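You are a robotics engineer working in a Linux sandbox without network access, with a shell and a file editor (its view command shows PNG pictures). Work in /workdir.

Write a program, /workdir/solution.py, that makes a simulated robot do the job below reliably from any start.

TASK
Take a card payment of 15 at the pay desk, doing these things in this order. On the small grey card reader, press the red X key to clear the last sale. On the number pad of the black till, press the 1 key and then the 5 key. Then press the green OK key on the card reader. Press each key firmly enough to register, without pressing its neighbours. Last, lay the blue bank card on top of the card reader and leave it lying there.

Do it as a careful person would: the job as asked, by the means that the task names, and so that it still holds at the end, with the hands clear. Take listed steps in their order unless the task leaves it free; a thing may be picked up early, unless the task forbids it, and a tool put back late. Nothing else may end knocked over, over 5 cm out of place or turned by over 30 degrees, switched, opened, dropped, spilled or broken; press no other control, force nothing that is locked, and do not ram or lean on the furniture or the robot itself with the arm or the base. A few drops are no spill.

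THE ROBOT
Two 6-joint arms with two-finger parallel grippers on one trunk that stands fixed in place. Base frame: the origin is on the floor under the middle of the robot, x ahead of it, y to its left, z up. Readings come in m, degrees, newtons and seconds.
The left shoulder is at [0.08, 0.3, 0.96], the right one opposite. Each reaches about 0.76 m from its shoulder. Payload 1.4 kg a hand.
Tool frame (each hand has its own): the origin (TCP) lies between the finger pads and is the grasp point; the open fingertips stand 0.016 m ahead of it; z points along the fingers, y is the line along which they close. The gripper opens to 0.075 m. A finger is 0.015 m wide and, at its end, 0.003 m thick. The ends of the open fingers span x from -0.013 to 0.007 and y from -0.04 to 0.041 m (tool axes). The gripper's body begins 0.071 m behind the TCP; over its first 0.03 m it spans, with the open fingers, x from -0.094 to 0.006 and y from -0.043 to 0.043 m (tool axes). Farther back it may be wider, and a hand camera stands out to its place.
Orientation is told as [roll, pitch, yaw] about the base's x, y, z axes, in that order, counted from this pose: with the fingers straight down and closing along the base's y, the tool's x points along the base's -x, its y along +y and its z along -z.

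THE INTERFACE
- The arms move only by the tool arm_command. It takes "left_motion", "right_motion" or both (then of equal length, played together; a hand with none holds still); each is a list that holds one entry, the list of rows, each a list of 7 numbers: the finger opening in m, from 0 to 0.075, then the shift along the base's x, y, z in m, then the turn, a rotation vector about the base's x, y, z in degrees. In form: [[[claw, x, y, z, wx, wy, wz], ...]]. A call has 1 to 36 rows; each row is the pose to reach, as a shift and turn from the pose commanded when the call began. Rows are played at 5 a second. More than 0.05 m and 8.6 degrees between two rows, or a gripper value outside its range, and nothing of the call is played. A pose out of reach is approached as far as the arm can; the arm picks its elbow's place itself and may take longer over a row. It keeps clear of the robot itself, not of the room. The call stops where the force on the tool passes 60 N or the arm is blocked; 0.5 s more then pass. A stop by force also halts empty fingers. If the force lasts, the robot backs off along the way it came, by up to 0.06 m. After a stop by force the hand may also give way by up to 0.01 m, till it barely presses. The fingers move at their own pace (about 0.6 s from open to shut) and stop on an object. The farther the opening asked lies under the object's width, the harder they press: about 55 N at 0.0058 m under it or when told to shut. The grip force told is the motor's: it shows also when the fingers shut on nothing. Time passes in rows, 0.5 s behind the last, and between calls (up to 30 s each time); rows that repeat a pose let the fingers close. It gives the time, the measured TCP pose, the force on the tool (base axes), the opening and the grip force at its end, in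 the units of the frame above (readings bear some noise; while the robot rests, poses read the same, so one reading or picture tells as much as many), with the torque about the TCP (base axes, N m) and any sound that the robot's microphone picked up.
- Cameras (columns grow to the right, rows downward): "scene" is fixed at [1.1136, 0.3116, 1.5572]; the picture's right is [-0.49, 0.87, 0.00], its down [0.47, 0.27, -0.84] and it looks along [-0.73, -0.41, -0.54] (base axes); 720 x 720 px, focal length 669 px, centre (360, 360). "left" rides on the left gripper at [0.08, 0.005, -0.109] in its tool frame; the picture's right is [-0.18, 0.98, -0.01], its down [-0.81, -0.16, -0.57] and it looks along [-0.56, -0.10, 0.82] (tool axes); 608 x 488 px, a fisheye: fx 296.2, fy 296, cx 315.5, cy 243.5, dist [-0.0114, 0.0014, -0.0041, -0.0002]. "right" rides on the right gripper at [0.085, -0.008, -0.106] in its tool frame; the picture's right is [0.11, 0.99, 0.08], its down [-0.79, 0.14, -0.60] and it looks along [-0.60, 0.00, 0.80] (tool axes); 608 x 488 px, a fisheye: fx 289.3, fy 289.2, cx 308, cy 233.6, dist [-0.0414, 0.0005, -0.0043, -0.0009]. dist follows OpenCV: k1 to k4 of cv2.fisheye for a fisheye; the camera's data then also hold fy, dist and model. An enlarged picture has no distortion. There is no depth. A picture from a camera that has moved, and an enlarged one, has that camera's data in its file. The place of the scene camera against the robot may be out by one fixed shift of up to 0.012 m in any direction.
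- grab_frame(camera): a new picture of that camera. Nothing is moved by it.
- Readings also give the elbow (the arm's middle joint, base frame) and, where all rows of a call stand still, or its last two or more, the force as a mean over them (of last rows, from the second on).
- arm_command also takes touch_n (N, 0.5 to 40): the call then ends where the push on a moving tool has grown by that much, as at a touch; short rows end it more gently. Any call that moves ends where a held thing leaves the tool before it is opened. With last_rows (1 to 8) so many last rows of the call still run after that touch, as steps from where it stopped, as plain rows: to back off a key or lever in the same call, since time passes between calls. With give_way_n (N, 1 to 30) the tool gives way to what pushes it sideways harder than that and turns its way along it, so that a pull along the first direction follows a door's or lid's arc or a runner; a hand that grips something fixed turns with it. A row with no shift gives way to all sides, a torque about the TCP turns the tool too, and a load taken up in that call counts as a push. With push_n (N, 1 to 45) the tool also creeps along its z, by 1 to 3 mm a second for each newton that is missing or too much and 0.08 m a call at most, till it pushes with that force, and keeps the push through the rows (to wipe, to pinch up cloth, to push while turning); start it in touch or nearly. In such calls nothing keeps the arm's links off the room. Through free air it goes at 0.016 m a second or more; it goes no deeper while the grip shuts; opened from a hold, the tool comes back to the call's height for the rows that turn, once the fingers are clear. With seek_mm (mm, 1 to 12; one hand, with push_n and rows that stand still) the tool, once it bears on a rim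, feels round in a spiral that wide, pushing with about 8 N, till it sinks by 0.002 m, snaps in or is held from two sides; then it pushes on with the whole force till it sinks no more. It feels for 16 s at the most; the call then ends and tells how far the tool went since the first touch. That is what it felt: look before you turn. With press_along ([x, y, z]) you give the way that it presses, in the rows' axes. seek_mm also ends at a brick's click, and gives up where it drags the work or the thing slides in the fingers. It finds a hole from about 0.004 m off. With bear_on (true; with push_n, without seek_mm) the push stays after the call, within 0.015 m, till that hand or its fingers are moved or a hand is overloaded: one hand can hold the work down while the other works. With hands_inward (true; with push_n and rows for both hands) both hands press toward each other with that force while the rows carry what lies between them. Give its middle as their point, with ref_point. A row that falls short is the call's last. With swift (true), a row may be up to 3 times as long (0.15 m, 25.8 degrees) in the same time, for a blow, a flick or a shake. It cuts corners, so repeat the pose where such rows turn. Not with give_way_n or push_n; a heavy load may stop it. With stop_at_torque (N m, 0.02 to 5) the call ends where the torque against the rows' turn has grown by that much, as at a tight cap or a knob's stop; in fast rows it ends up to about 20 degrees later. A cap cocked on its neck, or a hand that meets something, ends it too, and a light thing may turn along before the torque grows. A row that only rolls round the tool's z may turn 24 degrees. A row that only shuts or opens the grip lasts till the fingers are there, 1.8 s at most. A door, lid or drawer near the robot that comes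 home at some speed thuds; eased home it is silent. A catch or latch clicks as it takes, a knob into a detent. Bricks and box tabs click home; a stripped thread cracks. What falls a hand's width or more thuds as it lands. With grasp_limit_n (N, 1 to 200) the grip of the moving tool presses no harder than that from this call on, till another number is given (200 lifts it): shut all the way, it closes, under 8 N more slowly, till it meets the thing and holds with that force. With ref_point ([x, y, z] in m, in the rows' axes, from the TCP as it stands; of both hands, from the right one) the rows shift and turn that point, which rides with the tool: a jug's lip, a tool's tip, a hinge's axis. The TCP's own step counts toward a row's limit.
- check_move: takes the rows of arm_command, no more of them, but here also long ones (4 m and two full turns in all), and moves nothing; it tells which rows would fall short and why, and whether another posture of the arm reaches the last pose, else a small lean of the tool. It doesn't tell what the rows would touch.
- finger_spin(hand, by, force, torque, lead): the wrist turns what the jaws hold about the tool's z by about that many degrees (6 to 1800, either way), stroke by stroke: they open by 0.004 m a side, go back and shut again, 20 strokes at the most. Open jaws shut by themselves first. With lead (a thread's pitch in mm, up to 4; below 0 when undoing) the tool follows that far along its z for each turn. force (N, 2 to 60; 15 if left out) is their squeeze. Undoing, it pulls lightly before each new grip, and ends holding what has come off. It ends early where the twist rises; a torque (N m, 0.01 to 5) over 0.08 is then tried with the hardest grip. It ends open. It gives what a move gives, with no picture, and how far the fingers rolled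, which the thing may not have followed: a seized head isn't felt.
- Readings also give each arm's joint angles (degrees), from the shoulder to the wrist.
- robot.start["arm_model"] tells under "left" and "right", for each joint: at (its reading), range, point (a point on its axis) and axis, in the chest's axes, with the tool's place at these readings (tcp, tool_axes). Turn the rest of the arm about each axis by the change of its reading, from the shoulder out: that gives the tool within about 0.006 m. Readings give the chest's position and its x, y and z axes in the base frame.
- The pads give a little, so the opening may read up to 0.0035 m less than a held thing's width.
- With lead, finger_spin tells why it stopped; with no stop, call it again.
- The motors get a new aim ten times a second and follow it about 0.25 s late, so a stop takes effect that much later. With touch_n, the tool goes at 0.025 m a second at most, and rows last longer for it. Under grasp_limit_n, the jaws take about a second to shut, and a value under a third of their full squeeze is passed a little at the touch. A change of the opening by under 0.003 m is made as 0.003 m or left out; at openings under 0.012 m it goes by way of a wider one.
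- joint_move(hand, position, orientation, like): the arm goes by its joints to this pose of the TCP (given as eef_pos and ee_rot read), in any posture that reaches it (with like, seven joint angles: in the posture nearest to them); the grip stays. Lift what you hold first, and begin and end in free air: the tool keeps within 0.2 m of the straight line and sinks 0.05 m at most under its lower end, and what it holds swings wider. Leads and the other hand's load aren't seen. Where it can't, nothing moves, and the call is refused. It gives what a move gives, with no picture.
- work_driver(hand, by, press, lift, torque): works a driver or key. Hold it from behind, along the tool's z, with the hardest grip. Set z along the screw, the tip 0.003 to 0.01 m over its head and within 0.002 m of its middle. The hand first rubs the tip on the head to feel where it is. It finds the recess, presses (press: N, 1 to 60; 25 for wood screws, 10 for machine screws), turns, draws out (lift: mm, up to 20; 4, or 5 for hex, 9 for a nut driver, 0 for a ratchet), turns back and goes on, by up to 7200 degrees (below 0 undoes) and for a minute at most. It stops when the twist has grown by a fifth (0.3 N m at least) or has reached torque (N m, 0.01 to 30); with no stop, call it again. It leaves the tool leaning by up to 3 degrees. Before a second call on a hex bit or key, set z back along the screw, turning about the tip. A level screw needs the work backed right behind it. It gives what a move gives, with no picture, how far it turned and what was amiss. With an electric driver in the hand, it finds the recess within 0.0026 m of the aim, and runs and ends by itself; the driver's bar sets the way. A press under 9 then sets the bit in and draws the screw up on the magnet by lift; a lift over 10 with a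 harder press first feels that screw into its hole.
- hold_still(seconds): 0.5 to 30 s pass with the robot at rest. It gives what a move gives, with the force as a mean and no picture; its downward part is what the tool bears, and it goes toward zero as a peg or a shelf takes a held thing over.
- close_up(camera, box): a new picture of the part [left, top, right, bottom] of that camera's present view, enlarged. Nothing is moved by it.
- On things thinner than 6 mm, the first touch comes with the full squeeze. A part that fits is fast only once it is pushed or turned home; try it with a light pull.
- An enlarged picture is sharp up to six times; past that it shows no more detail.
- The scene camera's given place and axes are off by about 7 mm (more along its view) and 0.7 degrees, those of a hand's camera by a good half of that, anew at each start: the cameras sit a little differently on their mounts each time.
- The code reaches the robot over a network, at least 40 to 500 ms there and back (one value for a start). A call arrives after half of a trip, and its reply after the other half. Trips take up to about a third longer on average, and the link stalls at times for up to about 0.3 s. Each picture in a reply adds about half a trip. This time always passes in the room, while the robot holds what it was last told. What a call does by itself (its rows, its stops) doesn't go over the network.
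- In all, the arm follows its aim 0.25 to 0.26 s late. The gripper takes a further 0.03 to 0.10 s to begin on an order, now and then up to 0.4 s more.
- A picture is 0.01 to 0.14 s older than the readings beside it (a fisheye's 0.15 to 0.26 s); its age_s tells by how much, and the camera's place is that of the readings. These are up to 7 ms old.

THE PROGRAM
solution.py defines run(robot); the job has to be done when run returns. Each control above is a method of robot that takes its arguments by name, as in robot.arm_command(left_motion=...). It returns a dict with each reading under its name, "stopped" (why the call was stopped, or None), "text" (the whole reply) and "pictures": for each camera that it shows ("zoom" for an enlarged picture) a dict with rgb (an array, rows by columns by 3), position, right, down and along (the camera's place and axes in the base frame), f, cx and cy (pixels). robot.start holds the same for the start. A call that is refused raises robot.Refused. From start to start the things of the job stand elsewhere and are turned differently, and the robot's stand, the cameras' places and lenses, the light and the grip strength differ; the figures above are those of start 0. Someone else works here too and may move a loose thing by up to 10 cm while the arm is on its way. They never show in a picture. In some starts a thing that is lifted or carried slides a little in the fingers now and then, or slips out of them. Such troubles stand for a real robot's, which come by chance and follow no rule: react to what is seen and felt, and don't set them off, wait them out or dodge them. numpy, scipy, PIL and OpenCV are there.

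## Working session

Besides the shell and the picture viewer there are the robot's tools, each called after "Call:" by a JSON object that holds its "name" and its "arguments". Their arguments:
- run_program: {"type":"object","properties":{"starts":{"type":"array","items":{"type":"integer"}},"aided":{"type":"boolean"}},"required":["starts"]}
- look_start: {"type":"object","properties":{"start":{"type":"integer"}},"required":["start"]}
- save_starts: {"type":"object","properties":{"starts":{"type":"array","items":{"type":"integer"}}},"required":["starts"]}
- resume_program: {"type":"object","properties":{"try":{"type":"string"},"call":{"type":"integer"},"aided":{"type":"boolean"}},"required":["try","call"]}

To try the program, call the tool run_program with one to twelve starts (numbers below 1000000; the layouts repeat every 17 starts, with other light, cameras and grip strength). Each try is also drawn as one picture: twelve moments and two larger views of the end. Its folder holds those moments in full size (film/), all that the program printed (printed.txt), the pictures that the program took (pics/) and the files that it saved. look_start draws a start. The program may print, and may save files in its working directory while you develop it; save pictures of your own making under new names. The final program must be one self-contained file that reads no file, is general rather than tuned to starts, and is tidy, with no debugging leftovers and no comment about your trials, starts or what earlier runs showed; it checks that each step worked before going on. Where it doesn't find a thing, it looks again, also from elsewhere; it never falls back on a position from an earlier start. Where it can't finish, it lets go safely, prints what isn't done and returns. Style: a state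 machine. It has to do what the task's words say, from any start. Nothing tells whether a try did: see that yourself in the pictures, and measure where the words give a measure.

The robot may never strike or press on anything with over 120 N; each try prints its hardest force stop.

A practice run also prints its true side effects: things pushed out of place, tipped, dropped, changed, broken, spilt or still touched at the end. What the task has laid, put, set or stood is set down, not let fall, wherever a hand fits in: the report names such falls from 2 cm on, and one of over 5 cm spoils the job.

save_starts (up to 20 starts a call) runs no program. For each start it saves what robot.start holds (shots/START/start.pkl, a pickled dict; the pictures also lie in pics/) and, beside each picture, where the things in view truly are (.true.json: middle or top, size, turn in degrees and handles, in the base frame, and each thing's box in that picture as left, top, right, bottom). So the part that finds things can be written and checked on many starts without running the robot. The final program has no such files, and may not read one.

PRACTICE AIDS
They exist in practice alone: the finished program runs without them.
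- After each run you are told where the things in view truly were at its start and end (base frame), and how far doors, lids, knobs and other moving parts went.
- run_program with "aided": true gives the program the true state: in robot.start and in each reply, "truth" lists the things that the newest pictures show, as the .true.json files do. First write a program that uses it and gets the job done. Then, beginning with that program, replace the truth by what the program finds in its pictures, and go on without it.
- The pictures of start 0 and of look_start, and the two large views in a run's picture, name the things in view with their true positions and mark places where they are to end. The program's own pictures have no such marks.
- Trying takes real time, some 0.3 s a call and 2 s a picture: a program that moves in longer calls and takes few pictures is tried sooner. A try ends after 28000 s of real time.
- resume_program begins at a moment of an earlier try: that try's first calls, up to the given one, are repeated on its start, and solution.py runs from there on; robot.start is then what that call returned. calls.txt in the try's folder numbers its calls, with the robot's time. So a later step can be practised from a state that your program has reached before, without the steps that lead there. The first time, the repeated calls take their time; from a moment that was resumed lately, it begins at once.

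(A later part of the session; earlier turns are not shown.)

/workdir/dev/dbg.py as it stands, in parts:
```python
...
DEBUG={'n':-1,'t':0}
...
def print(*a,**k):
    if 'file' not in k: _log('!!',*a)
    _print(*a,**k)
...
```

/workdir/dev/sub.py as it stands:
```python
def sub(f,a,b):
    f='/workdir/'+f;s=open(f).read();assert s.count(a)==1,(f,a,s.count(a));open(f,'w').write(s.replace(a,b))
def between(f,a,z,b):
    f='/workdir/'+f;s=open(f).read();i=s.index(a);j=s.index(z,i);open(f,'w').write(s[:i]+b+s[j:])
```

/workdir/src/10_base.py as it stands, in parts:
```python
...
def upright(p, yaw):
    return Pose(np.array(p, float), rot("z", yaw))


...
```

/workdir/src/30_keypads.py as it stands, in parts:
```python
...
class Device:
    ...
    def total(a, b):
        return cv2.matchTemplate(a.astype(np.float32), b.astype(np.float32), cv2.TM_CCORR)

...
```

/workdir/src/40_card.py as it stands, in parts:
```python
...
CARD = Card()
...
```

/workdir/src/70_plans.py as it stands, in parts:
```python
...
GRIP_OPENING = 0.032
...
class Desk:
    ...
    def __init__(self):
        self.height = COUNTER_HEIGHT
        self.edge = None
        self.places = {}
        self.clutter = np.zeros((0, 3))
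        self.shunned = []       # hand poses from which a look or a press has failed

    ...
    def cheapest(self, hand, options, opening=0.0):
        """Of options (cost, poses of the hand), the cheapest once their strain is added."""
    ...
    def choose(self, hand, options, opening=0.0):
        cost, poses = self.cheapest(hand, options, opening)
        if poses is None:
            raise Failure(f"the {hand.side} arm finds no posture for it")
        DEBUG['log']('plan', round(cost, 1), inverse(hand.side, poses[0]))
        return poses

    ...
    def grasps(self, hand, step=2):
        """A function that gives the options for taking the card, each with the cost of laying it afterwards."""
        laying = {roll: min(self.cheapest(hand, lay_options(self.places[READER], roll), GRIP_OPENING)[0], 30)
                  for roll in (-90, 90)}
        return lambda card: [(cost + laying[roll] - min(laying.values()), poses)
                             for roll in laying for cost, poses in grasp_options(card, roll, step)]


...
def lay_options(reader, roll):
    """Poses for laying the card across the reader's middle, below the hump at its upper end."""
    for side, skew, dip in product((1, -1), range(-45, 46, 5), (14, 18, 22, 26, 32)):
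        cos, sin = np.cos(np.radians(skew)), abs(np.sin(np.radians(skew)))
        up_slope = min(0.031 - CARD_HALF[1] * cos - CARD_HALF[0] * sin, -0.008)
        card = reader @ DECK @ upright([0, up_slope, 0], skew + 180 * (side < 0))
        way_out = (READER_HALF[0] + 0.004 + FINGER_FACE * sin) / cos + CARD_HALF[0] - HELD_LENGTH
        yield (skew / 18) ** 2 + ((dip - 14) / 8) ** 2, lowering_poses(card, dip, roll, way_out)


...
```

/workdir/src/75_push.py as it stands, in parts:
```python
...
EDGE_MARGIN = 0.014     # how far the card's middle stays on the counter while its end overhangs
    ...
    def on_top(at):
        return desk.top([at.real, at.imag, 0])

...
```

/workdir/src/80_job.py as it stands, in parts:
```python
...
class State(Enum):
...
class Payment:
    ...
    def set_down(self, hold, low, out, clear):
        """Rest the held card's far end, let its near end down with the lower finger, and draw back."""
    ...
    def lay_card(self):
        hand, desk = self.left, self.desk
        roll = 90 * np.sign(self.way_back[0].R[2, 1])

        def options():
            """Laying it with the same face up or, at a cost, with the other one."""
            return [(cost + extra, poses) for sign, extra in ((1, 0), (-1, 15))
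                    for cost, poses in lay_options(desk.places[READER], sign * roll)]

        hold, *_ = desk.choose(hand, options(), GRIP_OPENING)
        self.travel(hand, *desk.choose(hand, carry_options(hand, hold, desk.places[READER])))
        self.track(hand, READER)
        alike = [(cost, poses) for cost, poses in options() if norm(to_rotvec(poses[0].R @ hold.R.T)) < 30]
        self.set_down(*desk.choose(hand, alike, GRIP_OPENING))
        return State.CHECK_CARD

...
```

```bash
cd /workdir && cat dev/views.py; for s in 6 11 14 15 16; do ls runs/023_start$s/v*.pkl | tail -1; done; python3 dev/views.py 3 480 023_start6:26 023_start11:29 023_start14:22 023_start15:25 023_start16:27
```

```text
exec(open('/workdir/dev/lib.py').read())
ims=[]
for a in sys.argv[3:]:
    run,ns=a.split(':')
    for n in ns.split(','):
        for k in (range(int(n.split('-')[0]),int(n.split('-')[1])+1) if '-' in n else [int(n)]):
            try: ims.append(bgr(load_view(run,k),run.split('start')[1]+':'+str(k)))
            except FileNotFoundError: pass
cv2.imwrite('/workdir/dev/t.png',tile(ims,int(sys.argv[1]),int(sys.argv[2]),.8))
runs/023_start6/v026.pkl
runs/023_start11/v029.pkl
runs/023_start14/v022.pkl
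runs/023_start15/v025.pkl
runs/023_start16/v027.pkl
```

View /workdir/dev/t.png

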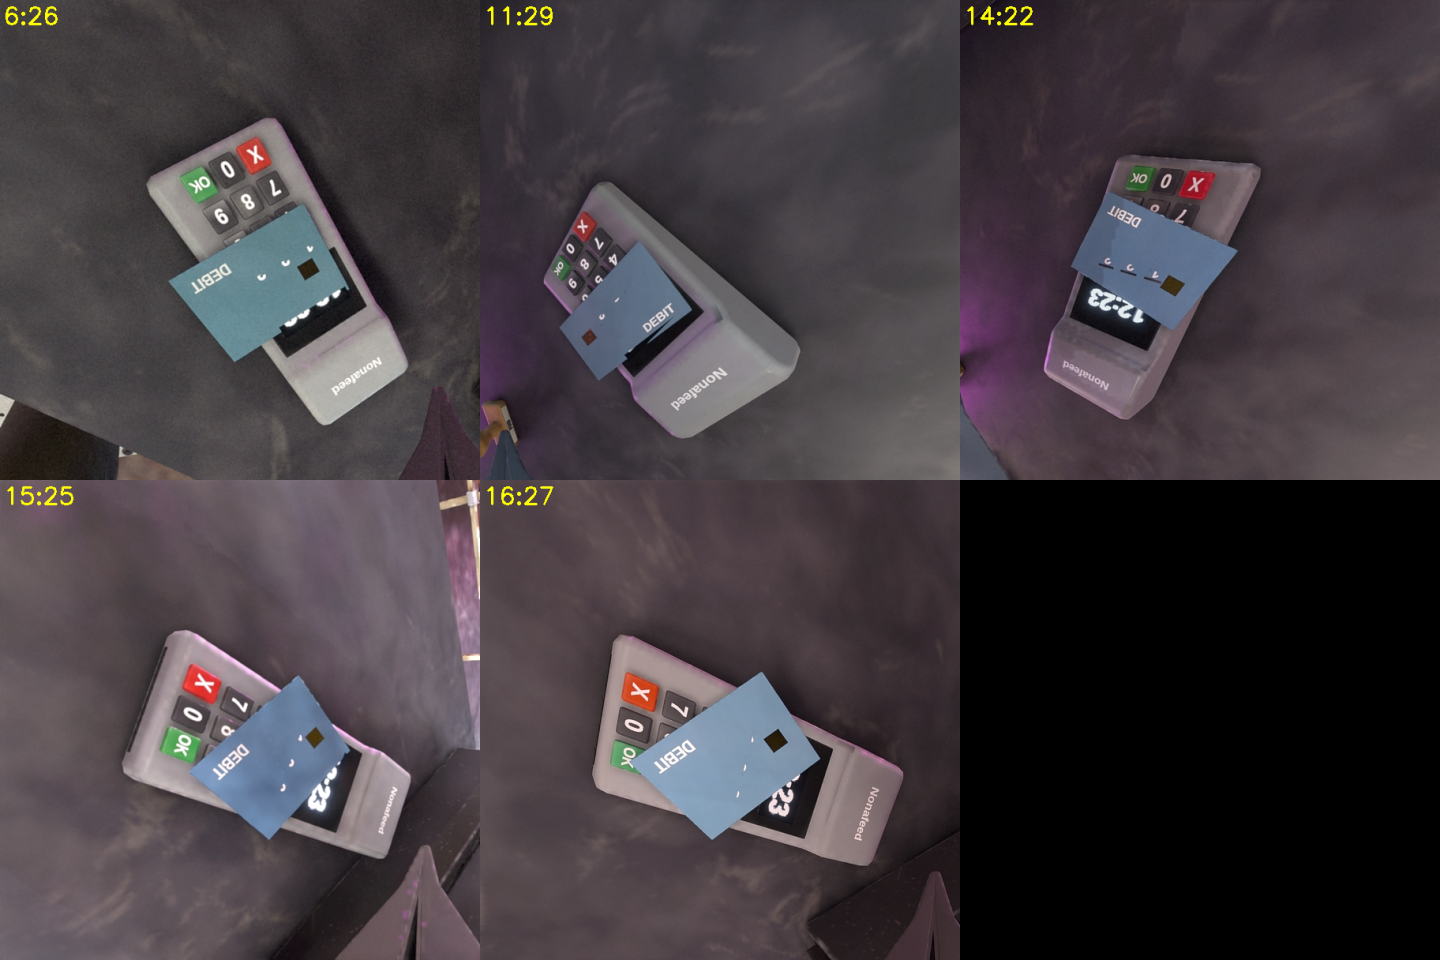

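```bash
cd /workdir && cat src/10_base.py src/20_fingers.py src/50_arm.py src/75_push.py; cat dev/build.sh dev/sub.py
```

```text
"""Take a card payment of 15 at the pay desk.

A state machine (Payment) presses X on the card reader, 1 and 5 on the till and OK on the reader, each until
the key is heard to click. It then slides the bank card part way over the counter's edge, takes it by its
faces, lays it on the reader and looks whether it lies there.

The arms' readings are not exact enough for the keys, so each thing is measured again with the camera of the
hand that is about to touch it, and that camera is calibrated against its own fingertips.
"""
from collections import Counter
from contextlib import suppress
from dataclasses import dataclass
from enum import Enum
from itertools import product

import cv2
import numpy as np
from scipy import ndimage
from scipy.interpolate import RegularGridInterpolator
from scipy.optimize import least_squares
from scipy.spatial import KDTree
from scipy.spatial.transform import Rotation

UP = np.array([0.0, 0.0, 1.0])


class Failure(Exception):
    """A step did not work."""


# ---------------------------------------------------------------- geometry

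def rot(axis, degrees):
    c, s = np.cos(np.radians(degrees)), np.sin(np.radians(degrees))
    return np.array({"x": [[1, 0, 0], [0, c, -s], [0, s, c]],
                     "y": [[c, 0, s], [0, 1, 0], [-s, 0, c]],
                     "z": [[c, -s, 0], [s, c, 0], [0, 0, 1]]}[axis])


def from_rotvec(degrees):
    return Rotation.from_rotvec(degrees, degrees=True).as_matrix()


def to_rotvec(matrix):
    return Rotation.from_matrix(matrix).as_rotvec(degrees=True)


def norm(v):
    return np.linalg.norm(v, axis=-1)


def unit(v):
    return v / np.maximum(norm(v), 1e-12)[..., None]


def heading(v):
    return np.degrees(np.arctan2(v[1], v[0]))


def wrap(degrees, period=360):
    return (degrees + period / 2) % period - period / 2


def plane_grid(box, step):
    """Points of the plane z = 0 inside box (x0, x1, y0, y1), as rows by columns."""
    x0, x1, y0, y1 = box
    x, y = np.meshgrid(x0 + step * np.arange(round((x1 - x0) / step) + 1),
                       y0 + step * np.arange(round((y1 - y0) / step) + 1))
    return np.stack([x, y, np.zeros_like(x)], -1)


@dataclass
class Pose:
    p: np.ndarray
    R: np.ndarray

    def __call__(self, points):
        return np.asarray(points, float) @ self.R.T + self.p

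    def __matmul__(self, other):
        return Pose(self(other.p), self.R @ other.R)

    def local(self, points):
        return (np.asarray(points, float) - self.p) @ self.R

    def inverse(self):
        return Pose(-self.p @ self.R, self.R.T)

    def shifted(self, by):
        return Pose(self.p + by, self.R)

    def turned(self, turn, about):
        return Pose(about + turn @ (self.p - about), turn @ self.R)

    @property
    def yaw(self):
        return heading(self.R[:, 0])


def upright(p, yaw):
    return Pose(np.array(p, float), rot("z", yaw))


# ---------------------------------------------------------------- pictures

class View:
    """A picture with its camera. For a hand camera, tip is the pose of that hand's fingertips."""

    def __init__(self, picture):
        self.rgb = np.ascontiguousarray(picture["rgb"]).astype(np.float32)
        axes = np.column_stack([picture[k] for k in ("right", "down", "along")])
        self.camera = Pose(np.array(picture["position"], float), Rotation.from_matrix(axes).as_matrix())
        self.focal = np.array([picture["f"], picture.get("fy", picture["f"])], float)
        self.centre = np.array([picture["cx"], picture["cy"]], float) - 0.5
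        self.fisheye = np.array(picture["dist"], float) if picture.get("model") == "fisheye" else None
        self.size = np.array(self.rgb.shape[1::-1])
        self.tip = None
        self.opening = 0.0

    def _bend(self, angle):
        return np.polyval([*self.fisheye[::-1], 1.0], angle ** 2)

    def project(self, points):
        c = self.camera.local(points)
        if self.fisheye is None:
            scale = 1 / np.maximum(c[..., 2], 1e-4)
        else:
            radius = np.maximum(norm(c[..., :2]), 1e-9)
            angle = np.minimum(np.arctan2(radius, c[..., 2]), 1.5)
            scale = angle * self._bend(angle) / radius
        return c[..., :2] * scale[..., None] * self.focal + self.centre

    def rays(self, pixels):
        xy = (np.asarray(pixels, float) - self.centre) / self.focal
        if self.fisheye is not None:
            angle = radius = np.clip(norm(xy), 1e-9, 1.25)
            for _ in range(6):
                angle = radius / self._bend(angle)
            xy = unit(xy) * np.tan(np.minimum(angle, 1.5))[..., None]
        return unit(np.concatenate([xy, np.ones_like(xy[..., :1])], -1)) @ self.camera.R.T

    def hit(self, pixels, point, normal=UP):
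        """Where the rays of these pixels meet the plane through point."""
        rays = self.rays(pixels)
        reach = ((point - self.camera.p) @ normal) / np.minimum(rays @ normal, -1e-3)
        return self.camera.p + rays * reach[..., None]

    def sees(self, points):
        """Which points lie inside the picture and are not hidden by the camera's own hand."""
        pixels = self.project(points)
        seen = np.all((pixels > 1) & (pixels < self.size - 2), axis=-1)
        if self.fisheye is not None:
            seen &= norm((pixels - self.centre) / self.focal) < 1.0
        if self.tip is not None:
            seen &= ~hidden_by_hand(self.tip.local(self.camera.p), self.tip.local(points), self.opening)
        return seen

    def box_round(self, points, margin):
        """The square part of the picture that holds these points, with a margin in metres."""
        pixels = np.clip(self.project(points).reshape(-1, 2), 0, self.size)
        half = np.ptp(pixels, axis=0).max() / 2 + self.focal[0] * margin / norm(points - self.camera.p).mean()
        half = np.clip(half, 55, 170)
        middle = np.clip((pixels.min(0) + pixels.max(0)) / 2, half, self.size - half)
        return [int(round(value)) for value in (*(middle - half), *(middle + half))]

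    def colours(self, pixels, image=None):
        pixels = pixels.astype(np.float32)
        return cv2.remap(self.rgb if image is None else image, pixels[..., 0], pixels[..., 1],
                         cv2.INTER_LINEAR, borderMode=cv2.BORDER_REPLICATE)

    def sample(self, points, image=None):
        return self.colours(self.project(points), image)


def log_grey(rgb):
    return np.log(rgb.mean(-1) + 12)


def blur(image, sigma):
    return cv2.GaussianBlur(image, (0, 0), sigma)


def blobs(mask, least):
    """The pixels (column, row) of each patch of a mask with at least that area, largest first."""
    count, labels, stats, _ = cv2.connectedComponentsWithStats(mask.astype(np.uint8))
    for i in sorted(range(1, count), key=lambda i: -stats[i, 4]):
        x, y, w, h, area = stats[i]
        if area >= least:
            yield np.argwhere(labels[y:y + h, x:x + w] == i)[:, ::-1] + [x, y]


def within_reach(point):
    return 0.2 < point[0] < 0.95 and -0.7 < point[1] < 0.85


def fit_pose(misses, guess, middle, noise, tilt_doubt=4.0):
    """The pose near the guess for which misses(pose), in metres, are least."""
    def pose(x):
        return guess.turned(from_rotvec(x[3:]), middle).shifted(x[:3])

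    def residuals(x):
        return np.r_[misses(pose(x)).ravel() / noise, x[:3] / 0.05, x[3:5] / tilt_doubt, x[5] / 30]

    return pose(least_squares(residuals, np.zeros(6), loss="soft_l1", x_scale=[0.001] * 3 + [1] * 3,
                              max_nfev=40).x)


# ---------------------------------------------------------------- the fingers
# A hand's pose is that of its tip frame: tool axes, origin in the middle of the fingers' ends.

TIP_AHEAD = 0.016
FINGER_FACE = 0.0065


def finger_thickness(back):
    return np.interp(back, [0.0, 0.027, 0.07], [0.0029, 0.0075, 0.026])


def hidden_by_hand(eye, points, opening):
    """Which points the fingers and the gripper hide from the camera at eye, all in the tip frame."""
    ray = points - eye
    share = (FINGER_FACE - eye[0]) / np.minimum(ray[..., 0], -1e-6)
    side, back = np.abs(eye[1] + share * ray[..., 1]), -eye[2] - share * ray[..., 2]
    finger = (back > -0.0005) & (side < opening / 2 + finger_thickness(back) + 0.0003) \
        & (side > opening / 2 * (1 - back / 0.09) - 0.003)
    return (share < 1) & (finger | (back > 0.058))


def finger_outline(opening):
    """Points on the outline of the fingertips as their camera sees it, and the outward directions."""
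    back = np.linspace(0.003, 0.021, 10)
    points, outward = [], []
    for side in (-1, 1):
        points += [[FINGER_FACE, side * (opening / 2 + finger_thickness(b)), -b] for b in back]
        outward += [[0, side, 0]] * len(back)
        points += [[FINGER_FACE, side * (opening / 2 + y), -0.001] for y in (0.0012, 0.0016, 0.002)]
        outward += [[0, 0, 1.7]] * 3
    return np.array(points), np.array(outward)


def camera_shift(views):
    """How far a hand's camera sits from its given place (tool axes), and how clearly its fingers show.

    The views show the dark fingers before different backgrounds, of which the lightest counts."""
    view = views[-1]
    grey = np.max([blur(log_grey(each.rgb), 1.0) for each in views], 0)
    points, outward = finger_outline(view.opening)
    ray = unit(-view.tip.local(view.camera.p))
    across = unit(np.cross(ray, [0, 1, 0]))
    axes = np.array([np.cross(across, ray), across, ray])
    shift, clarity = np.zeros(3), 0.0
    for spans, counts, gap in (((0.012, 0.012, 0.021), (49, 35, 29), 0.0006),
                               ((0.0008, 0.0012, 0.003), (13, 17, 17), 0.0003)):
        shifts = shift + np.array(list(product(*map(np.linspace, np.negative(spans), spans, counts)))) @ axes
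        step = np.concatenate([view.sample(view.tip(points + gap * outward - some[:, None]), grey)
                               - view.sample(view.tip(points - gap * outward - some[:, None]), grey)
                               for some in np.array_split(shifts, 4)])
        parts = np.array([np.tanh(step[:, part] / 0.6).mean(1)
                          for part in (outward[:, 1] < 0, outward[:, 1] > 0, outward[:, 2] > 0)])
        best = parts.sum(0).argmax()
        shift, clarity = shifts[best], parts[:, best].min()
    return shift, clarity


# ---------------------------------------------------------------- arm kinematics
# Joints, in degrees: base yaw, shoulder, elbow, wrist pitch, wrist yaw, roll.

ARM_BASE = {"left": np.array([0.06, 0.3, 0.96]), "right": np.array([0.06, -0.3, 0.96])}
JOINT_AXES = "zyyyzx"
LINKS = np.array([[0.02, 0, 0], [0, 0, 0.264], [0.245, 0, 0.06], [0.074, 0, 0], [0, 0, 0],
                  [0.1663 + TIP_AHEAD, 0, -0.044]])
JOINT_ZERO = np.array([0, 0, 90, 0, 0, 0])
JOINT_LOW = np.array([-90, -60, 32, -85, -82, -113])
JOINT_HIGH = np.array([90, 105, 168, 85, 82, 113])
POINTING_AHEAD = rot("y", 90)
POINTING_DOWN = rot("y", 180)


def joint_frames(side, joints):
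    """The frame at each joint, then the tip frame."""
    frames, p, R = [], ARM_BASE[side], np.eye(3)
    for axis, angle, link in zip(JOINT_AXES, joints - JOINT_ZERO, LINKS):
        R = R @ rot(axis, angle)
        frames.append(Pose(p, R))
        p = p + R @ link
    return frames + [Pose(p, R @ POINTING_AHEAD)]


def forward(side, joints):
    return joint_frames(side, joints)[-1]


def inverse(side, tip):
    """Joints for a tip pose; beyond reach the elbow comes out straight, which reachable() rejects."""
    R = tip.R @ POINTING_AHEAD.T
    wrist = tip.p - R @ LINKS[5] - ARM_BASE[side]
    base = heading(wrist)
    R, wrist = rot("z", -base) @ R, rot("z", -base) @ wrist
    pitch, roll = heading((R[0, 0], -R[2, 0])), heading((R[1, 1], -R[1, 2]))
    yaw = np.degrees(np.arcsin(np.clip(R[1, 0], -1, 1)))
    span = wrist - LINKS[0] - rot("y", pitch) @ LINKS[3]
    upper, fore = norm(LINKS[1]), norm(LINKS[2])
    bend = np.arccos(np.clip((span @ span - upper ** 2 - fore ** 2) / (2 * upper * fore), -1, 1))
    shoulder = heading(span[::-2]) - heading((upper + fore * np.cos(bend), fore * np.sin(bend)))
    elbow = np.degrees(bend) + heading(LINKS[2][::2])
    return np.array([base, shoulder, elbow, wrap(pitch - shoulder - elbow + 90), yaw, roll])


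def reachable(joints, margin=0.0):
    return bool(np.all(joints > JOINT_LOW + margin) and np.all(joints < JOINT_HIGH - margin))


def jacobian(side, joints):
    """Shift of the tip for each radian of each joint, one joint a row."""
    *frames, tip = joint_frames(side, joints)
    return np.array([np.cross(f.R[:, "xyz".index(axis)], tip.p - f.p) for f, axis in zip(frames, JOINT_AXES)])


def attitude(bearing, dip, roll):
    """Tool axes with the fingers toward bearing and dip below level; at roll 0 the camera is beneath them."""
    return rot("z", bearing) @ rot("y", dip) @ rot("x", roll) @ POINTING_AHEAD


def arm_spheres(side, joints, opening):
    """Middles and radii of spheres that cover the arm from 0.03 m behind the fingertips to the elbow."""
    frames = joint_frames(side, joints)
    hand = [(x, y * (opening / 2 + finger_thickness(back)), -back, 0)
            for back, far in ((0.03, -0.04), (0.065, -0.094)) for x in (FINGER_FACE, far) for y in (-1, 1)]
    hand += [(x, y, -0.098, 0.014) for x in (-0.004, -0.044, -0.084) for y in (-0.04, 0, 0.04)]
    hand += [(-0.044, 0, -0.14, 0.032), (-0.044, 0, -0.19, 0.038), (0.04, 0, -0.14, 0.012), (0.088, 0, -0.136, 0.02)]
    hand = np.array(hand)
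    arm = [frames[3]([0.074, 0, 0.07]), frames[3].p, frames[2]([0.12, 0, 0.06]), frames[2].p]
    return np.vstack([frames[-1](hand[:, :3]), arm]), np.r_[hand[:, 3], 0.045, 0.042, 0.035, 0.05]


def segment_distance(points, a, b):
    share = np.clip((points - a) @ (b - a) / norm(b - a) ** 2, 0, 1)
    return norm(points - a - share[:, None] * (b - a))


def body_gap(side, joints):
    """The gap between the hand and the arm's own foot, its upper arm and the shelf on which it stands."""
    base, shoulder, elbow = (frame.p for frame in joint_frames(side, joints)[:3])
    middles, radii = (values[:-2] for values in arm_spheres(side, joints, 0.0))
    foot = base - 0.07 * UP
    return (np.min([segment_distance(middles, foot, base) - 0.066, segment_distance(middles, shoulder, elbow) - 0.035,
                    np.maximum(middles[:, 0] - 0.16, middles[:, 2] - foot[2])], 0) - radii).min()


# ---------------------------------------------------------------- sliding the card
# Points of the counter's top are complex numbers here, in the edge's frame; turns are in radians.

EDGE_MARGIN = 0.014     # how far the card's middle stays on the counter while its end overhangs
SAFE_MARGIN = 0.03      # and how far until the last, short push
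FRICTION_ARM = 0.037    # mean lever of the friction under the card
MAP_STEP = 0.004


def rim_pushes():
    """Straight pushes on the card's rim that don't slip, in its frame: points, ways, the card's shifts and turns."""
    pushes = []
    for inward, along, slant, length in product((1, 1j, -1, -1j), (-0.7, -0.35, 0, 0.35, 0.7),
                                                np.radians([-24, -12, 0, 12, 24]), (0.015, 0.03, 0.055)):
        rim = inward * (1j * along - 1)
        point, way = complex(*CARD_HALF * [rim.real, rim.imag]), length * inward * np.exp(1j * slant)
        turn = steepest = 0.0
        for step in [way / 8] * 8:
            step *= np.exp(-1j * turn)
            spin = (point.conjugate() * step).imag / (FRICTION_ARM ** 2 + abs(point) ** 2)
            steepest = max(steepest, abs(np.angle((step - 1j * spin * point) / inward, deg=True)))
            turn += spin
        if steepest < 21:
            pushes.append((point, way, way + point * (1 - np.exp(1j * turn)), turn))
    return map(np.array, zip(*pushes))


def grasp_costs(desk, hand, middle):
    """A function that tells how awkward it is to take the card at a place along the edge, with a yaw."""
    places, yaws = middle + np.arange(-0.3, 0.31, 0.03), np.arange(-24, 25, 12)
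    grasps = desk.grasps(hand, step=6)
    costs = [[0.5 * min(desk.cheapest(hand, grasps(desk.top @ upright([EDGE_MARGIN, place, 0], yaw)), GRIP_OPENING)[0], 80)
              + (yaw / 14) ** 2 for yaw in yaws] for place in places]
    return RegularGridInterpolator((places, yaws), costs, bounds_error=False, fill_value=np.inf)


def next_push(desk, hand):
    """The first push of a series that brings the card to the edge: its point, its way and the card's pose after it."""
    def room(distances, at):
        at = (at - complex(*grid[0, 0, :2])) / MAP_STEP
        return ndimage.map_coordinates(distances, [at.imag, at.real], order=0, mode="nearest")

    def on_top(at):
        return desk.top([at.real, at.imag, 0])

    start = desk.top.inverse() @ desk.places[CARD]
    grid = plane_grid((-0.06, 0.6, start.p[1] - 0.4, start.p[1] + 0.4), MAP_STEP)
    to_devices = desk.device_distance(desk.top(grid) + 0.005 * UP)
    to_things = np.minimum(to_devices, KDTree(desk.clutter[:, :2]).query(desk.top(grid)[..., :2])[0])
    shoulder = complex(*desk.top.local(ARM_BASE[hand.side])[:2])
    outline = np.array([complex(*CARD_HALF * corner) for corner in product((-1, -0.33, 0.33, 1), (-1, 0, 1))])
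    points, ways, shifts, turns = rim_pushes()
    taking = grasp_costs(desk, hand, start.p[1])

    here, facing = complex(*start.p[:2]), np.exp(1j * np.radians(start.yaw))
    at, axis, cost, first = np.array([[here]]), np.array([[facing]]), 0.0, np.arange(len(ways))
    best = (np.inf, 0, 1)
    for depth in range(12):
        way, shift = axis * ways, axis * shifts
        finger = at + axis * points - 0.01 * way / abs(way)
        away = np.cos(np.angle(way / (finger - shoulder)))      # fingertips that are pushed away from the arm jam
        cost = cost + 1 + (turns / 0.6) ** 2 + shortfall(-away, 0, 0.15) + shortfall(finger.real, 0.016, 0.003) \
            + shortfall(room(to_devices, finger), 0.04, 0.008) + shortfall(room(to_things, finger), 0.016, 0.004)
        first = np.broadcast_to(first, cost.shape)
        for last in (True, False):
            share = (at.real - EDGE_MARGIN) / np.maximum(-shift.real, 1e-6) if last else np.ones(cost.shape)
            ends, axes = at + share * shift, axis * np.exp(1j * share * turns)
            if last:
                fits = (share > 0) & (share < 1.2) & (share * abs(way) < 0.035)
            else:
                fits = (ends.real > np.minimum(at.real, SAFE_MARGIN)) & (cost < best[0] - 1)
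            ends, axes = ends[fits], axes[fits]
            gaps = room(to_things, ends[:, None] + axes[:, None] * outline).min(1)
            total = cost[fits] + shortfall(gaps, 0.02, 0.014) + shortfall(gaps, 0.008, 0.003)
            if last and fits.any():
                total += taking((ends.imag, wrap(np.angle(axes, deg=True), 180)))
                best = min(best, (total.min(), first[fits][total.argmin()], 1 if depth else share[fits][total.argmin()]))
        order = np.argsort(total + ends.real / 0.05 + 1.5 * abs(axes.imag))
        cells = np.round([ends.real / 0.012, ends.imag / 0.016, np.angle(axes ** 2) / 0.35]).T @ [1e6, 1e3, 1]
        keep = order[np.sort(np.unique(cells[order], return_index=True)[1])[:500], None]
        at, axis, cost, first = ends[keep], axes[keep], total[keep], first[fits][keep]
    cost, push, share = best
    if cost == np.inf:
        raise Failure("there is no way to slide the card to the edge")
    point = here + facing * points[push]
    DEBUG['log']('push', cost, 'at', start.p[:2] * 1000, round(wrap(start.yaw, 180)), 'point', np.round(points[push] * 1000), 'way', np.round(share * facing * ways[push] * 1000), 'turn', np.degrees(share * turns[push]))
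    return (on_top(point), on_top(point + share * facing * ways[push]) - on_top(point),
            upright(on_top(here + share * facing * shifts[push]), desk.places[CARD].yaw + np.degrees(share * turns[push])))


#!/bin/sh
cd /workdir
if [ "$1" = final ]; then cat src/*.py | grep -v 'DEBUG\[' > solution.py
else cat src/*.py dev/dbg.py > solution.py; [ -n "$1" ] && echo "$1" >> solution.py; fi
python3 -m py_compile solution.py
def sub(f,a,b):
    f='/workdir/'+f;s=open(f).read();assert s.count(a)==1,(f,a,s.count(a));open(f,'w').write(s.replace(a,b))
def between(f,a,z,b):
    f='/workdir/'+f;s=open(f).read();i=s.index(a);j=s.index(z,i);open(f,'w').write(s[:i]+b+s[j:])
```

```bash
cd /workdir && python3 - <<'E'
exec(open('dev/sub.py').read())
sub('src/70_plans.py',"CARD_HALF[0] * sin, -0.008)","CARD_HALF[0] * sin, 0.0)")
sub('src/80_job.py',"""        self.set_down(*desk.choose(hand, alike, GRIP_OPENING))
        return State.CHECK_CARD""","""        poses = desk.choose(hand, alike, GRIP_OPENING)
        desk.shunned.append(poses[0])
        self.set_down(*poses)
        return State.CHECK_CARD""")
sub('src/70_plans.py',"# hand poses from which a look or a press has failed","# hand poses that are better not used a second time")
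sub('src/75_push.py',"""    costs = [[0.5 * min(desk.cheapest(hand, grasps(desk.top @ upright([EDGE_MARGIN, place, 0], yaw)), GRIP_OPENING)[0], 80)
              + (yaw / 14) ** 2 for yaw in yaws] for place in places]
""","""    costs = [[cost(place, yaw) for yaw in yaws] for place in places]
""")
sub('src/75_push.py',"""    places, yaws = middle +""","""    def cost(place, yaw):
        options = grasps(desk.top @ upright([EDGE_MARGIN, place, 0], yaw))
        return 0.5 * min(desk.cheapest(hand, options, GRIP_OPENING)[0], 80) + (yaw / 14) ** 2

    places, yaws = middle +""")
sub('src/75_push.py',"""                best = min(best, (total.min(), first[fits][total.argmin()], 1 if depth else share[fits][total.argmin()]))
""","""                pick = total.argmin()
                best = min(best, (total[pick], first[fits][pick], 1 if depth else share[fits][pick]))
""")
between('src/75_push.py',"    point = here + facing * points[push]","    DEBUG['log']('push'","""    point, way, shift = here + facing * points[push], share * facing * ways[push], share * facing * shifts[push]
""")
sub('src/75_push.py',"""    return (on_top(point), on_top(point + share * facing * ways[push]) - on_top(point),
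            upright(on_top(here + share * facing * shifts[push]), desk.places[CARD].yaw + np.degrees(share * turns[push])))
""","""    after = upright(on_top(here + shift), desk.places[CARD].yaw + np.degrees(share * turns[push]))
    return on_top(point), on_top(point + way) - on_top(point), after
""")
from scipy.spatial import KDTree
import numpy as np
print(KDTree(np.zeros((0,2))).query(np.zeros((3,4,2)))[0])
E
cat src/*.py | grep -v 'DEBUG\[' | awk 'length>120{print NR": "$0}'; dev/build.sh "MOST_FAILURES=4"
```

```text
[[inf inf inf inf]
 [inf inf inf inf]
 [inf inf inf inf]]
1129:             yield poor_view(hand, pose, READER, reader) + (norm(to_rotvec(R @ hold.R.T)) / 35) ** 2 + lift / 0.06, [pose]
```

Call:
{"name": "run_program", "arguments": {"starts": [17,18,36,20,21,30], "aided": true}}

```text
start 17: the program ran to its end; ended at 270 s after 136 calls; force stops 0; side effects: none; picture: runs/024_start17/film.png
truly, at the start (base frame, m): card reader cancel key middle [0.557, -0.003, 0.924], slid to -0.0 (shut 0.0, open 0.002); till one key middle [0.65, -0.27, 1.061], slid to -0.0 (shut 0.0, open 0.002); till five key middle [0.672, -0.295, 1.068], slid to -0.0 (shut 0.0, open 0.002); card reader enter key middle [0.563, 0.029, 0.924], slid to -0.0 (shut 0.0, open 0.002); bank card middle [0.565, 0.144, 0.9], turned -175.0 degrees; card reader middle [0.488, 0.027, 0.926], turned 79.0 degrees; salad token middle [0.461, 0.325, 0.902], turned -66.0 degrees; salad token middle [0.532, 0.382, 0.902], turned -169.0 degrees; salad token middle [0.506, 0.444, 0.902], turned -104.0 degrees; salad token middle [0.506, 0.517, 0.902], turned -148.0 degrees; card reader five key middle [0.528, 0.019, 0.93], slid to -0.0 (shut 0.0, open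 0.002); salad token middle [0.428, 0.629, 0.902], turned -131.0 degrees; till cash key middle [0.623, -0.414, 1.053], slid to -0.0 (shut 0.0, open 0.002); index card middle [0.603, 0.526, 0.901], turned -46.0 degrees
truly, at the end (base frame, m): card reader cancel key middle [0.557, -0.003, 0.924], slid to -0.0 (shut 0.0, open 0.002); till one key middle [0.65, -0.27, 1.061], slid to -0.0 (shut 0.0, open 0.002); till five key middle [0.672, -0.295, 1.068], slid to -0.0 (shut 0.0, open 0.002); card reader enter key middle [0.563, 0.029, 0.924], slid to -0.0 (shut 0.0, open 0.002); bank card middle [0.513, 0.026, 0.935], turned 123.0 degrees; card reader middle [0.488, 0.027, 0.926], turned 79.0 degrees; salad token middle [0.461, 0.325, 0.902], turned -66.0 degrees; salad token middle [0.506, 0.444, 0.902], turned -104.0 degrees; salad token middle [0.506, 0.517, 0.902], turned -148.0 degrees; salad token middle [0.532, 0.382, 0.902], turned -169.0 degrees; salad token middle [0.428, 0.629, 0.902], turned -131.0 degrees; till cash key middle [0.623, -0.414, 1.053], slid to -0.0 (shut 0.0, open 0.002); index card middle [0.603, 0.526, 0.901], turned -46.0 degrees; till void key middle [0.691, -0.416, 1.075], slid to -0.0 (shut 0.0, open 0.002)
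truly, parts that move: card reader cancel key slides from 0 (shut) to 2 (open) mm: -0 at the start, -0 to 2 on the way, -0 at the end; till one key slides from 0 (shut) to 2 (open) mm: -0 at the start, -0 to 2 on the way, -0 at the end; till five key slides from 0 (shut) to 2 (open) mm: -0 at the start, -0 to 2 on the way, -0 at the end; card reader enter key slides from 0 (shut) to 2 (open) mm: -0 at the start, -0 to 2 on the way, -0 at the end; card reader five key slides from 0 (shut) to 2 (open) mm: -0 at the start, -0 to -0 on the way, -0 at the end; till cash key slides from 0 (shut) to 2 (open) mm: -0 at the start, -0 to -0 on the way, -0 at the end; till void key slides from 0 (shut) to 2 (open) mm: -0 at the start, -0 to -0 on the way, -0 at the end; till cash drawer slides from 0 (shut) to 300 (open) mm: 0 at the start, 0 to 0 on the way, 0 at the end
Trouble while sliding the card to the counter's edge: the card is not where it was expected
The payment is taken and the card lies on the card reader.

start 18: the program ran to its end; ended at 239 s after 125 calls; force stops 0; side effects: none; picture: runs/024_start18/film.png
truly, at the start (base frame, m): card reader cancel key middle [0.387, 0.107, 0.919], slid to -0.0 (shut 0.0, open 0.002); till one key middle [0.602, -0.317, 1.055], slid to -0.0 (shut 0.0, open 0.002); till five key middle [0.623, -0.342, 1.063], slid to -0.0 (shut 0.0, open 0.002); card reader enter key middle [0.375, 0.077, 0.919], slid to -0.0 (shut 0.0, open 0.002); bank card middle [0.521, 0.287, 0.895], turned -110.0 degrees; card reader middle [0.449, 0.065, 0.921], turned -112.0 degrees; salad token middle [0.38, 0.432, 0.897], turned -19.0 degrees; salad token middle [0.472, 0.336, 0.897], turned -77.0 degrees;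 salad token middle [0.471, 0.4, 0.897], turned -115.0 degrees; card reader five key middle [0.411, 0.08, 0.925], slid to -0.0 (shut 0.0, open 0.002); salad token middle [0.393, 0.518, 0.897], turned -150.0 degrees; salad token middle [0.487, 0.469, 0.897], turned 172.0 degrees; till cash key middle [0.57, -0.459, 1.048], slid to -0.0 (shut 0.0, open 0.002); till void key middle [0.639, -0.464, 1.07], slid to -0.0 (shut 0.0, open 0.002); index card middle [0.585, 0.575, 0.895], turned -97.0 degrees; till cash drawer middle [0.625, -0.344, 0.931], slid to 0.0 (shut 0.0, open 0.3)
truly, at the end (base frame, m): card reader cancel key middle [0.388, 0.107, 0.919], slid to -0.0 (shut 0.0, open 0.002); till one key middle [0.602, -0.317, 1.055], slid to -0.0 (shut 0.0, open 0.002); till five key middle [0.623, -0.342, 1.063], slid to -0.0 (shut 0.0, open 0.002); card reader enter key middle [0.376, 0.076, 0.919], slid to -0.0 (shut 0.0, open 0.002); bank card middle [0.433, 0.061, 0.931], turned 76.0 degrees; card reader middle [0.45, 0.065, 0.921], turned -112.0 degrees; salad token middle [0.38, 0.432, 0.897], turned -19.0 degrees; salad token middle [0.393, 0.518, 0.897], turned -150.0 degrees; salad token middle [0.471, 0.4, 0.897], turned -115.0 degrees; salad token middle [0.472, 0.336, 0.897], turned -79.0 degrees; salad token middle [0.487, 0.469, 0.897], turned 172.0 degrees; till cash key middle [0.57, -0.459, 1.048], slid to -0.0 (shut 0.0, open 0.002); till void key middle [0.639, -0.464, 1.07], slid to -0.0 (shut 0.0, open 0.002); card reader five key middle [0.412, 0.08, 0.925], slid to -0.0 (shut 0.0, open 0.002); index card middle [0.585, 0.575, 0.895], turned -97.0 degrees; till cash drawer middle [0.625, -0.344, 0.931], slid to 0.0 (shut 0.0, open 0.3)
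truly, parts that move: card reader cancel key slides from 0 (shut) to 2 (open) mm: -0 at the start, -0 to 2 on the way, -0 at the end; till one key slides from 0 (shut) to 2 (open) mm: -0 at the start, -0 to 2 on the way, -0 at the end; till five key slides from 0 (shut) to 2 (open) mm: -0 at the start, -0 to 2 on the way, -0 at the end; card reader enter key slides from 0 (shut) to 2 (open) mm: -0 at the start, -0 to 2 on the way, -0 at the end; card reader five key slides from 0 (shut) to 2 (open) mm: -0 at the start, -0 to -0 on the way, -0 at the end; till cash key slides from 0 (shut) to 2 (open) mm: -0 at the start, -0 to -0 on the way, -0 at the end; till void key slides from 0 (shut) to 2 (open) mm: -0 at the start, -0 to -0 on the way, -0 at the end; till cash drawer slides from 0 (shut) to 300 (open) mm: 0 at the start, 0 to 0 on the way, 0 at the end
The payment is taken and the card lies on the card reader.

start 36: the program ran to its end; ended at 192 s after 111 calls; force stops 0; side effects: none; picture: runs/024_start36/film.png
truly, at the start (base frame, m): card reader cancel key middle [0.664, 0.166, 0.927], slid to -0.0 (shut 0.0, open 0.002); till one key middle [0.617, -0.203, 1.064], slid to -0.0 (shut 0.0, open 0.002); till five key middle [0.639, -0.228, 1.071], slid to -0.0 (shut 0.0, open 0.002); card reader enter key middle [0.632, 0.174, 0.927], slid to -0.0 (shut 0.0, open 0.002); bank card middle [0.449, 0.159, 0.903], turned -23.0 degrees; card reader middle [0.63, 0.099, 0.929], turned 166.0 degrees; salad token middle [0.425, 0.386, 0.905], turned -62.0 degrees; salad token middle [0.46, 0.465, 0.905], turned -138.0 degrees; salad token middle [0.473, 0.526, 0.905], turned 99.0 degrees; salad token middle [0.434, 0.605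, 0.905], turned -151.0 degrees; index card middle [0.572, 0.503, 0.904], turned -130.0 degrees; till cash key middle [0.588, -0.346, 1.056], slid to -0.0 (shut 0.0, open 0.002); card reader five key middle [0.64, 0.139, 0.933], slid to -0.0 (shut 0.0, open 0.002); rubber stamp middle [0.724, 0.334, 0.942], turned -72.0 degrees; till void key middle [0.656, -0.349, 1.078], slid to -0.0 (shut 0.0, open 0.002)
truly, at the end (base frame, m): card reader cancel key middle [0.672, 0.161, 0.927], slid to -0.0 (shut 0.0, open 0.002); till one key middle [0.617, -0.203, 1.064], slid to -0.0 (shut 0.0, open 0.002); till five key middle [0.639, -0.228, 1.071], slid to -0.0 (shut 0.0, open 0.002); card reader enter key middle [0.641, 0.171, 0.927], slid to -0.0 (shut 0.0, open 0.002); bank card middle [0.642, 0.102, 0.938], turned -17.0 degrees; card reader middle [0.635, 0.096, 0.929], turned 163.0 degrees; salad token middle [0.425, 0.386, 0.905], turned -62.0 degrees; salad token middle [0.46, 0.465, 0.905], turned -138.0 degrees; salad token middle [0.473, 0.526, 0.905], turned 99.0 degrees; salad token middle [0.434, 0.605, 0.905], turned -151.0 degrees; till cash key middle [0.588, -0.346, 1.056], slid to -0.0 (shut 0.0, open 0.002); index card middle [0.572, 0.503, 0.904], turned -130.0 degrees; till void key middle [0.656, -0.349, 1.078], slid to -0.0 (shut 0.0, open 0.002); salad token middle [0.48, 0.702, 0.905], turned -67.0 degrees; till cash drawer middle [0.641, -0.23, 0.939], slid to 0.0 (shut 0.0, open 0.3)
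truly, parts that move: card reader cancel key slides from 0 (shut) to 2 (open) mm: -0 at the start, -0 to 2 on the way, -0 at the end; till one key slides from 0 (shut) to 2 (open) mm: -0 at the start, -0 to 2 on the way, -0 at the end; till five key slides from 0 (shut) to 2 (open) mm: -0 at the start, -0 to 2 on the way, -0 at the end; card reader enter key slides from 0 (shut) to 2 (open) mm: -0 at the start, -0 to 2 on the way, -0 at the end; till cash key slides from 0 (shut) to 2 (open) mm: -0 at the start, -0 to -0 on the way, -0 at the end; card reader five key slides from 0 (shut) to 2 (open) mm: -0 at the start, -0 to -0 on the way, -0 at the end; till void key slides from 0 (shut) to 2 (open) mm: -0 at the start, -0 to -0 on the way, -0 at the end; till cash drawer slides from 0 (shut) to 300 (open) mm: 0 at the start, 0 to 0 on the way, 0 at the end
The payment is taken and the card lies on the card reader.

start 20: the program ran to its end; ended at 198 s after 104 calls; force stops 0; side effects: none; picture: runs/024_start20/film.png
truly, at the start (base frame, m): card reader cancel key middle [0.54, 0.241, 0.916], slid to -0.0 (shut 0.0, open 0.002); till one key middle [0.644, -0.281, 1.052], slid to -0.0 (shut 0.0, open 0.002); till five key middle [0.665, -0.307, 1.06], slid to -0.0 (shut 0.0, open 0.002); card reader enter key middle [0.514, 0.22, 0.916], slid to -0.0 (shut 0.0, open 0.002); bank card middle [0.416, 0.238, 0.892], turned 22.0 degrees; card reader middle [0.572, 0.172, 0.918], turned -142.0 degrees; salad token middle [0.536, 0.341, 0.894], turned -69.0 degrees; salad token middle [0.499, 0.444, 0.894], turned -65.0 degrees; card reader five key middle [0.547, 0.205, 0.922], slid to -0.0 (shut 0.0, open 0.002); salad token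 middle [0.478, 0.52, 0.894], turned 167.0 degrees; salad token middle [0.557, 0.446, 0.894], turned 171.0 degrees; till cash key middle [0.61, -0.423, 1.045], slid to -0.0 (shut 0.0, open 0.002); salad token middle [0.549, 0.555, 0.894], turned -69.0 degrees; till void key middle [0.679, -0.428, 1.067], slid to -0.0 (shut 0.0, open 0.002)
truly, at the end (base frame, m): card reader cancel key middle [0.54, 0.24, 0.916], slid to -0.0 (shut 0.0, open 0.002); till one key middle [0.644, -0.281, 1.052], slid to -0.0 (shut 0.0, open 0.002); till five key middle [0.665, -0.307, 1.06], slid to -0.0 (shut 0.0, open 0.002); card reader enter key middle [0.514, 0.22, 0.916], slid to -0.0 (shut 0.0, open 0.002); bank card middle [0.574, 0.183, 0.927], turned 37.0 degrees; card reader middle [0.572, 0.172, 0.918], turned -142.0 degrees; salad token middle [0.499, 0.444, 0.894], turned -65.0 degrees; salad token middle [0.478, 0.52, 0.894], turned 167.0 degrees; salad token middle [0.536, 0.341, 0.894], turned -69.0 degrees; till cash key middle [0.61, -0.423, 1.045], slid to -0.0 (shut 0.0, open 0.002); salad token middle [0.557, 0.446, 0.894], turned 171.0 degrees; salad token middle [0.549, 0.555, 0.894], turned -69.0 degrees; card reader five key middle [0.547, 0.205, 0.922], slid to -0.0 (shut 0.0, open 0.002); till void key middle [0.679, -0.428, 1.067], slid to -0.0 (shut 0.0, open 0.002); till cash drawer middle [0.667, -0.308, 0.928], slid to 0.0 (shut 0.0, open 0.3)
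truly, parts that move: card reader cancel key slides from 0 (shut) to 2 (open) mm: -0 at the start, -0 to 2 on the way, -0 at the end; till one key slides from 0 (shut) to 2 (open) mm: -0 at the start, -0 to 2 on the way, -0 at the end; till five key slides from 0 (shut) to 2 (open) mm: -0 at the start, -0 to 2 on the way, -0 at the end; card reader enter key slides from 0 (shut) to 2 (open) mm: -0 at the start, -0 to 2 on the way, -0 at the end; card reader five key slides from 0 (shut) to 2 (open) mm: -0 at the start, -0 to -0 on the way, -0 at the end; till cash key slides from 0 (shut) to 2 (open) mm: -0 at the start, -0 to -0 on the way, -0 at the end; till void key slides from 0 (shut) to 2 (open) mm: -0 at the start, -0 to -0 on the way, -0 at the end; till cash drawer slides from 0 (shut) to 300 (open) mm: 0 at the start, 0 to 0 on the way, 0 at the end
The payment is taken and the card lies on the card reader.

start 21: the program ran to its end; ended at 234 s after 135 calls; force stops 0; side effects: none; picture: runs/024_start21/film.png
truly, at the start (base frame, m): card reader cancel key middle [0.441, 0.136, 0.923], slid to -0.0 (shut 0.0, open 0.002); till one key middle [0.637, -0.306, 1.06], slid to -0.0 (shut 0.0, open 0.002); till five key middle [0.657, -0.333, 1.067], slid to -0.0 (shut 0.0, open 0.002); card reader enter key middle [0.427, 0.107, 0.923], slid to -0.0 (shut 0.0, open 0.002); bank card middle [0.536, 0.246, 0.899], turned 80.0 degrees; card reader middle [0.5, 0.089, 0.925], turned -116.0 degrees; salad token middle [0.455, 0.434, 0.901], turned -71.0 degrees; salad token middle [0.523, 0.34, 0.901], turned -55.0 degrees; card reader five key middle [0.463, 0.107, 0.929], slid to -0.0 (shut 0.0, open 0.002); salad token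 middle [0.556, 0.432, 0.901], turned 175.0 degrees; salad token middle [0.53, 0.542, 0.901], turned -14.0 degrees; till cash key middle [0.598, -0.447, 1.052], slid to -0.0 (shut 0.0, open 0.002); salad token middle [0.57, 0.586, 0.901], turned -103.0 degrees; till void key middle [0.667, -0.454, 1.074], slid to -0.0 (shut 0.0, open 0.002)
truly, at the end (base frame, m): card reader cancel key middle [0.441, 0.136, 0.923], slid to -0.0 (shut 0.0, open 0.002); till one key middle [0.637, -0.306, 1.06], slid to -0.0 (shut 0.0, open 0.002); till five key middle [0.657, -0.333, 1.067], slid to -0.0 (shut 0.0, open 0.002); card reader enter key middle [0.427, 0.107, 0.923], slid to -0.0 (shut 0.0, open 0.002); bank card middle [0.473, 0.089, 0.933], turned 51.0 degrees; card reader middle [0.5, 0.089, 0.925], turned -116.0 degrees; salad token middle [0.455, 0.434, 0.901], turned -71.0 degrees; salad token middle [0.523, 0.34, 0.901], turned -55.0 degrees; till cash key middle [0.598, -0.447, 1.052], slid to -0.0 (shut 0.0, open 0.002); salad token middle [0.556, 0.432, 0.901], turned 175.0 degrees; salad token middle [0.53, 0.542, 0.901], turned -14.0 degrees; card reader five key middle [0.463, 0.107, 0.929], slid to -0.0 (shut 0.0, open 0.002); salad token middle [0.57, 0.586, 0.901], turned -103.0 degrees; till void key middle [0.667, -0.454, 1.074], slid to -0.0 (shut 0.0, open 0.002); till cash drawer middle [0.659, -0.334, 0.935], slid to 0.0 (shut 0.0, open 0.3)
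truly, parts that move: card reader cancel key slides from 0 (shut) to 2 (open) mm: -0 at the start, -0 to 2 on the way, -0 at the end; till one key slides from 0 (shut) to 2 (open) mm: -0 at the start, -0 to 2 on the way, -0 at the end; till five key slides from 0 (shut) to 2 (open) mm: -0 at the start, -0 to 2 on the way, -0 at the end; card reader enter key slides from 0 (shut) to 2 (open) mm: -0 at the start, -0 to 2 on the way, -0 at the end; card reader five key slides from 0 (shut) to 2 (open) mm: -0 at the start, -0 to -0 on the way, -0 at the end; till cash key slides from 0 (shut) to 2 (open) mm: -0 at the start, -0 to -0 on the way, -0 at the end; till void key slides from 0 (shut) to 2 (open) mm: -0 at the start, -0 to -0 on the way, -0 at the end; till cash drawer slides from 0 (shut) to 300 (open) mm: 0 at the start, 0 to 0 on the way, 0 at the end
The payment is taken and the card lies on the card reader.

start 30: the program ran to its end; ended at 257 s after 140 calls; force stops 0; side effects: none; picture: runs/024_start30/film.png
truly, at the start (base frame, m): card reader cancel key middle [0.54, 0.091, 0.934], slid to -0.0 (shut 0.0, open 0.002); till one key middle [0.663, -0.315, 1.07], slid to -0.0 (shut 0.0, open 0.002); till five key middle [0.685, -0.34, 1.077], slid to -0.0 (shut 0.0, open 0.002); card reader enter key middle [0.535, 0.058, 0.934], slid to -0.0 (shut 0.0, open 0.002); bank card middle [0.46, 0.07, 0.91], turned 8.0 degrees; card reader middle [0.61, 0.062, 0.936], turned -100.0 degrees; salad token middle [0.446, 0.35, 0.912], turned 8.0 degrees; salad token middle [0.433, 0.461, 0.912], turned -12.0 degrees; salad token middle [0.515, 0.373, 0.912], turned 137.0 degrees; salad token middle [0.434, 0.556, 0.912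], turned -118.0 degrees; index card middle [0.603, 0.393, 0.91], turned -88.0 degrees; salad token middle [0.497, 0.552, 0.912], turned 170.0 degrees; grow kit middle [0.51, -0.19, 0.626], turned -93.0 degrees; card reader five key middle [0.569, 0.069, 0.94], slid to -0.0 (shut 0.0, open 0.002); bags drawer middle [0.541, 0.527, 0.713], slid to 0.0341 (shut 0.0, open 0.334); cotton wrapping cloth middle [0.584, 0.376, 0.653], its own corners [[0.464, 0.504, 0.654], [0.455, 0.265, 0.653], [0.696, 0.254, 0.654], [0.705, 0.492, 0.653]], 100% lying open
truly, at the end (base frame, m): card reader cancel key middle [0.541, 0.091, 0.934], slid to -0.0 (shut 0.0, open 0.002); till one key middle [0.663, -0.315, 1.07], slid to -0.0 (shut 0.0, open 0.002); till five key middle [0.685, -0.34, 1.077], slid to -0.0 (shut 0.0, open 0.002); card reader enter key middle [0.536, 0.058, 0.934], slid to -0.0 (shut 0.0, open 0.002); bank card middle [0.594, 0.06, 0.945], turned -83.0 degrees; card reader middle [0.611, 0.062, 0.936], turned -100.0 degrees; salad token middle [0.433, 0.461, 0.912], turned -12.0 degrees; salad token middle [0.446, 0.35, 0.912], turned 8.0 degrees; salad token middle [0.434, 0.556, 0.912], turned -118.0 degrees; salad token middle [0.515, 0.373, 0.912], turned 137.0 degrees; salad token middle [0.497, 0.552, 0.912], turned 170.0 degrees; index card middle [0.603, 0.393, 0.91], turned -88.0 degrees; till cash key middle [0.637, -0.459, 1.063], slid to -0.0 (shut 0.0, open 0.002)
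truly, parts that move: card reader cancel key slides from 0 (shut) to 2 (open) mm: -0 at the start, -0 to 2 on the way, -0 at the end; till one key slides from 0 (shut) to 2 (open) mm: -0 at the start, -0 to 2 on the way, -0 at the end; till five key slides from 0 (shut) to 2 (open) mm: -0 at the start, -0 to 2 on the way, -0 at the end; card reader enter key slides from 0 (shut) to 2 (open) mm: -0 at the start, -0 to 2 on the way, -0 at the end; card reader five key slides from 0 (shut) to 2 (open) mm: -0 at the start, -0 to -0 on the way, -0 at the end; bags drawer slides from 0 (shut) to 334 (open) mm: 34.1 at the start, 34.1 to 34.1 on the way, 34.1 at the end; till cash key slides from 0 (shut) to 2 (open) mm: -0 at the start, -0 to -0 on the way, -0 at the end; till cash drawer slides from 0 (shut) to 300 (open) mm: 0 at the start, 0 to 0 on the way, 0 at the end
Trouble while pressing 1 on the till: the till is not where it was seen before
The payment is taken and the card lies on the card reader.
```

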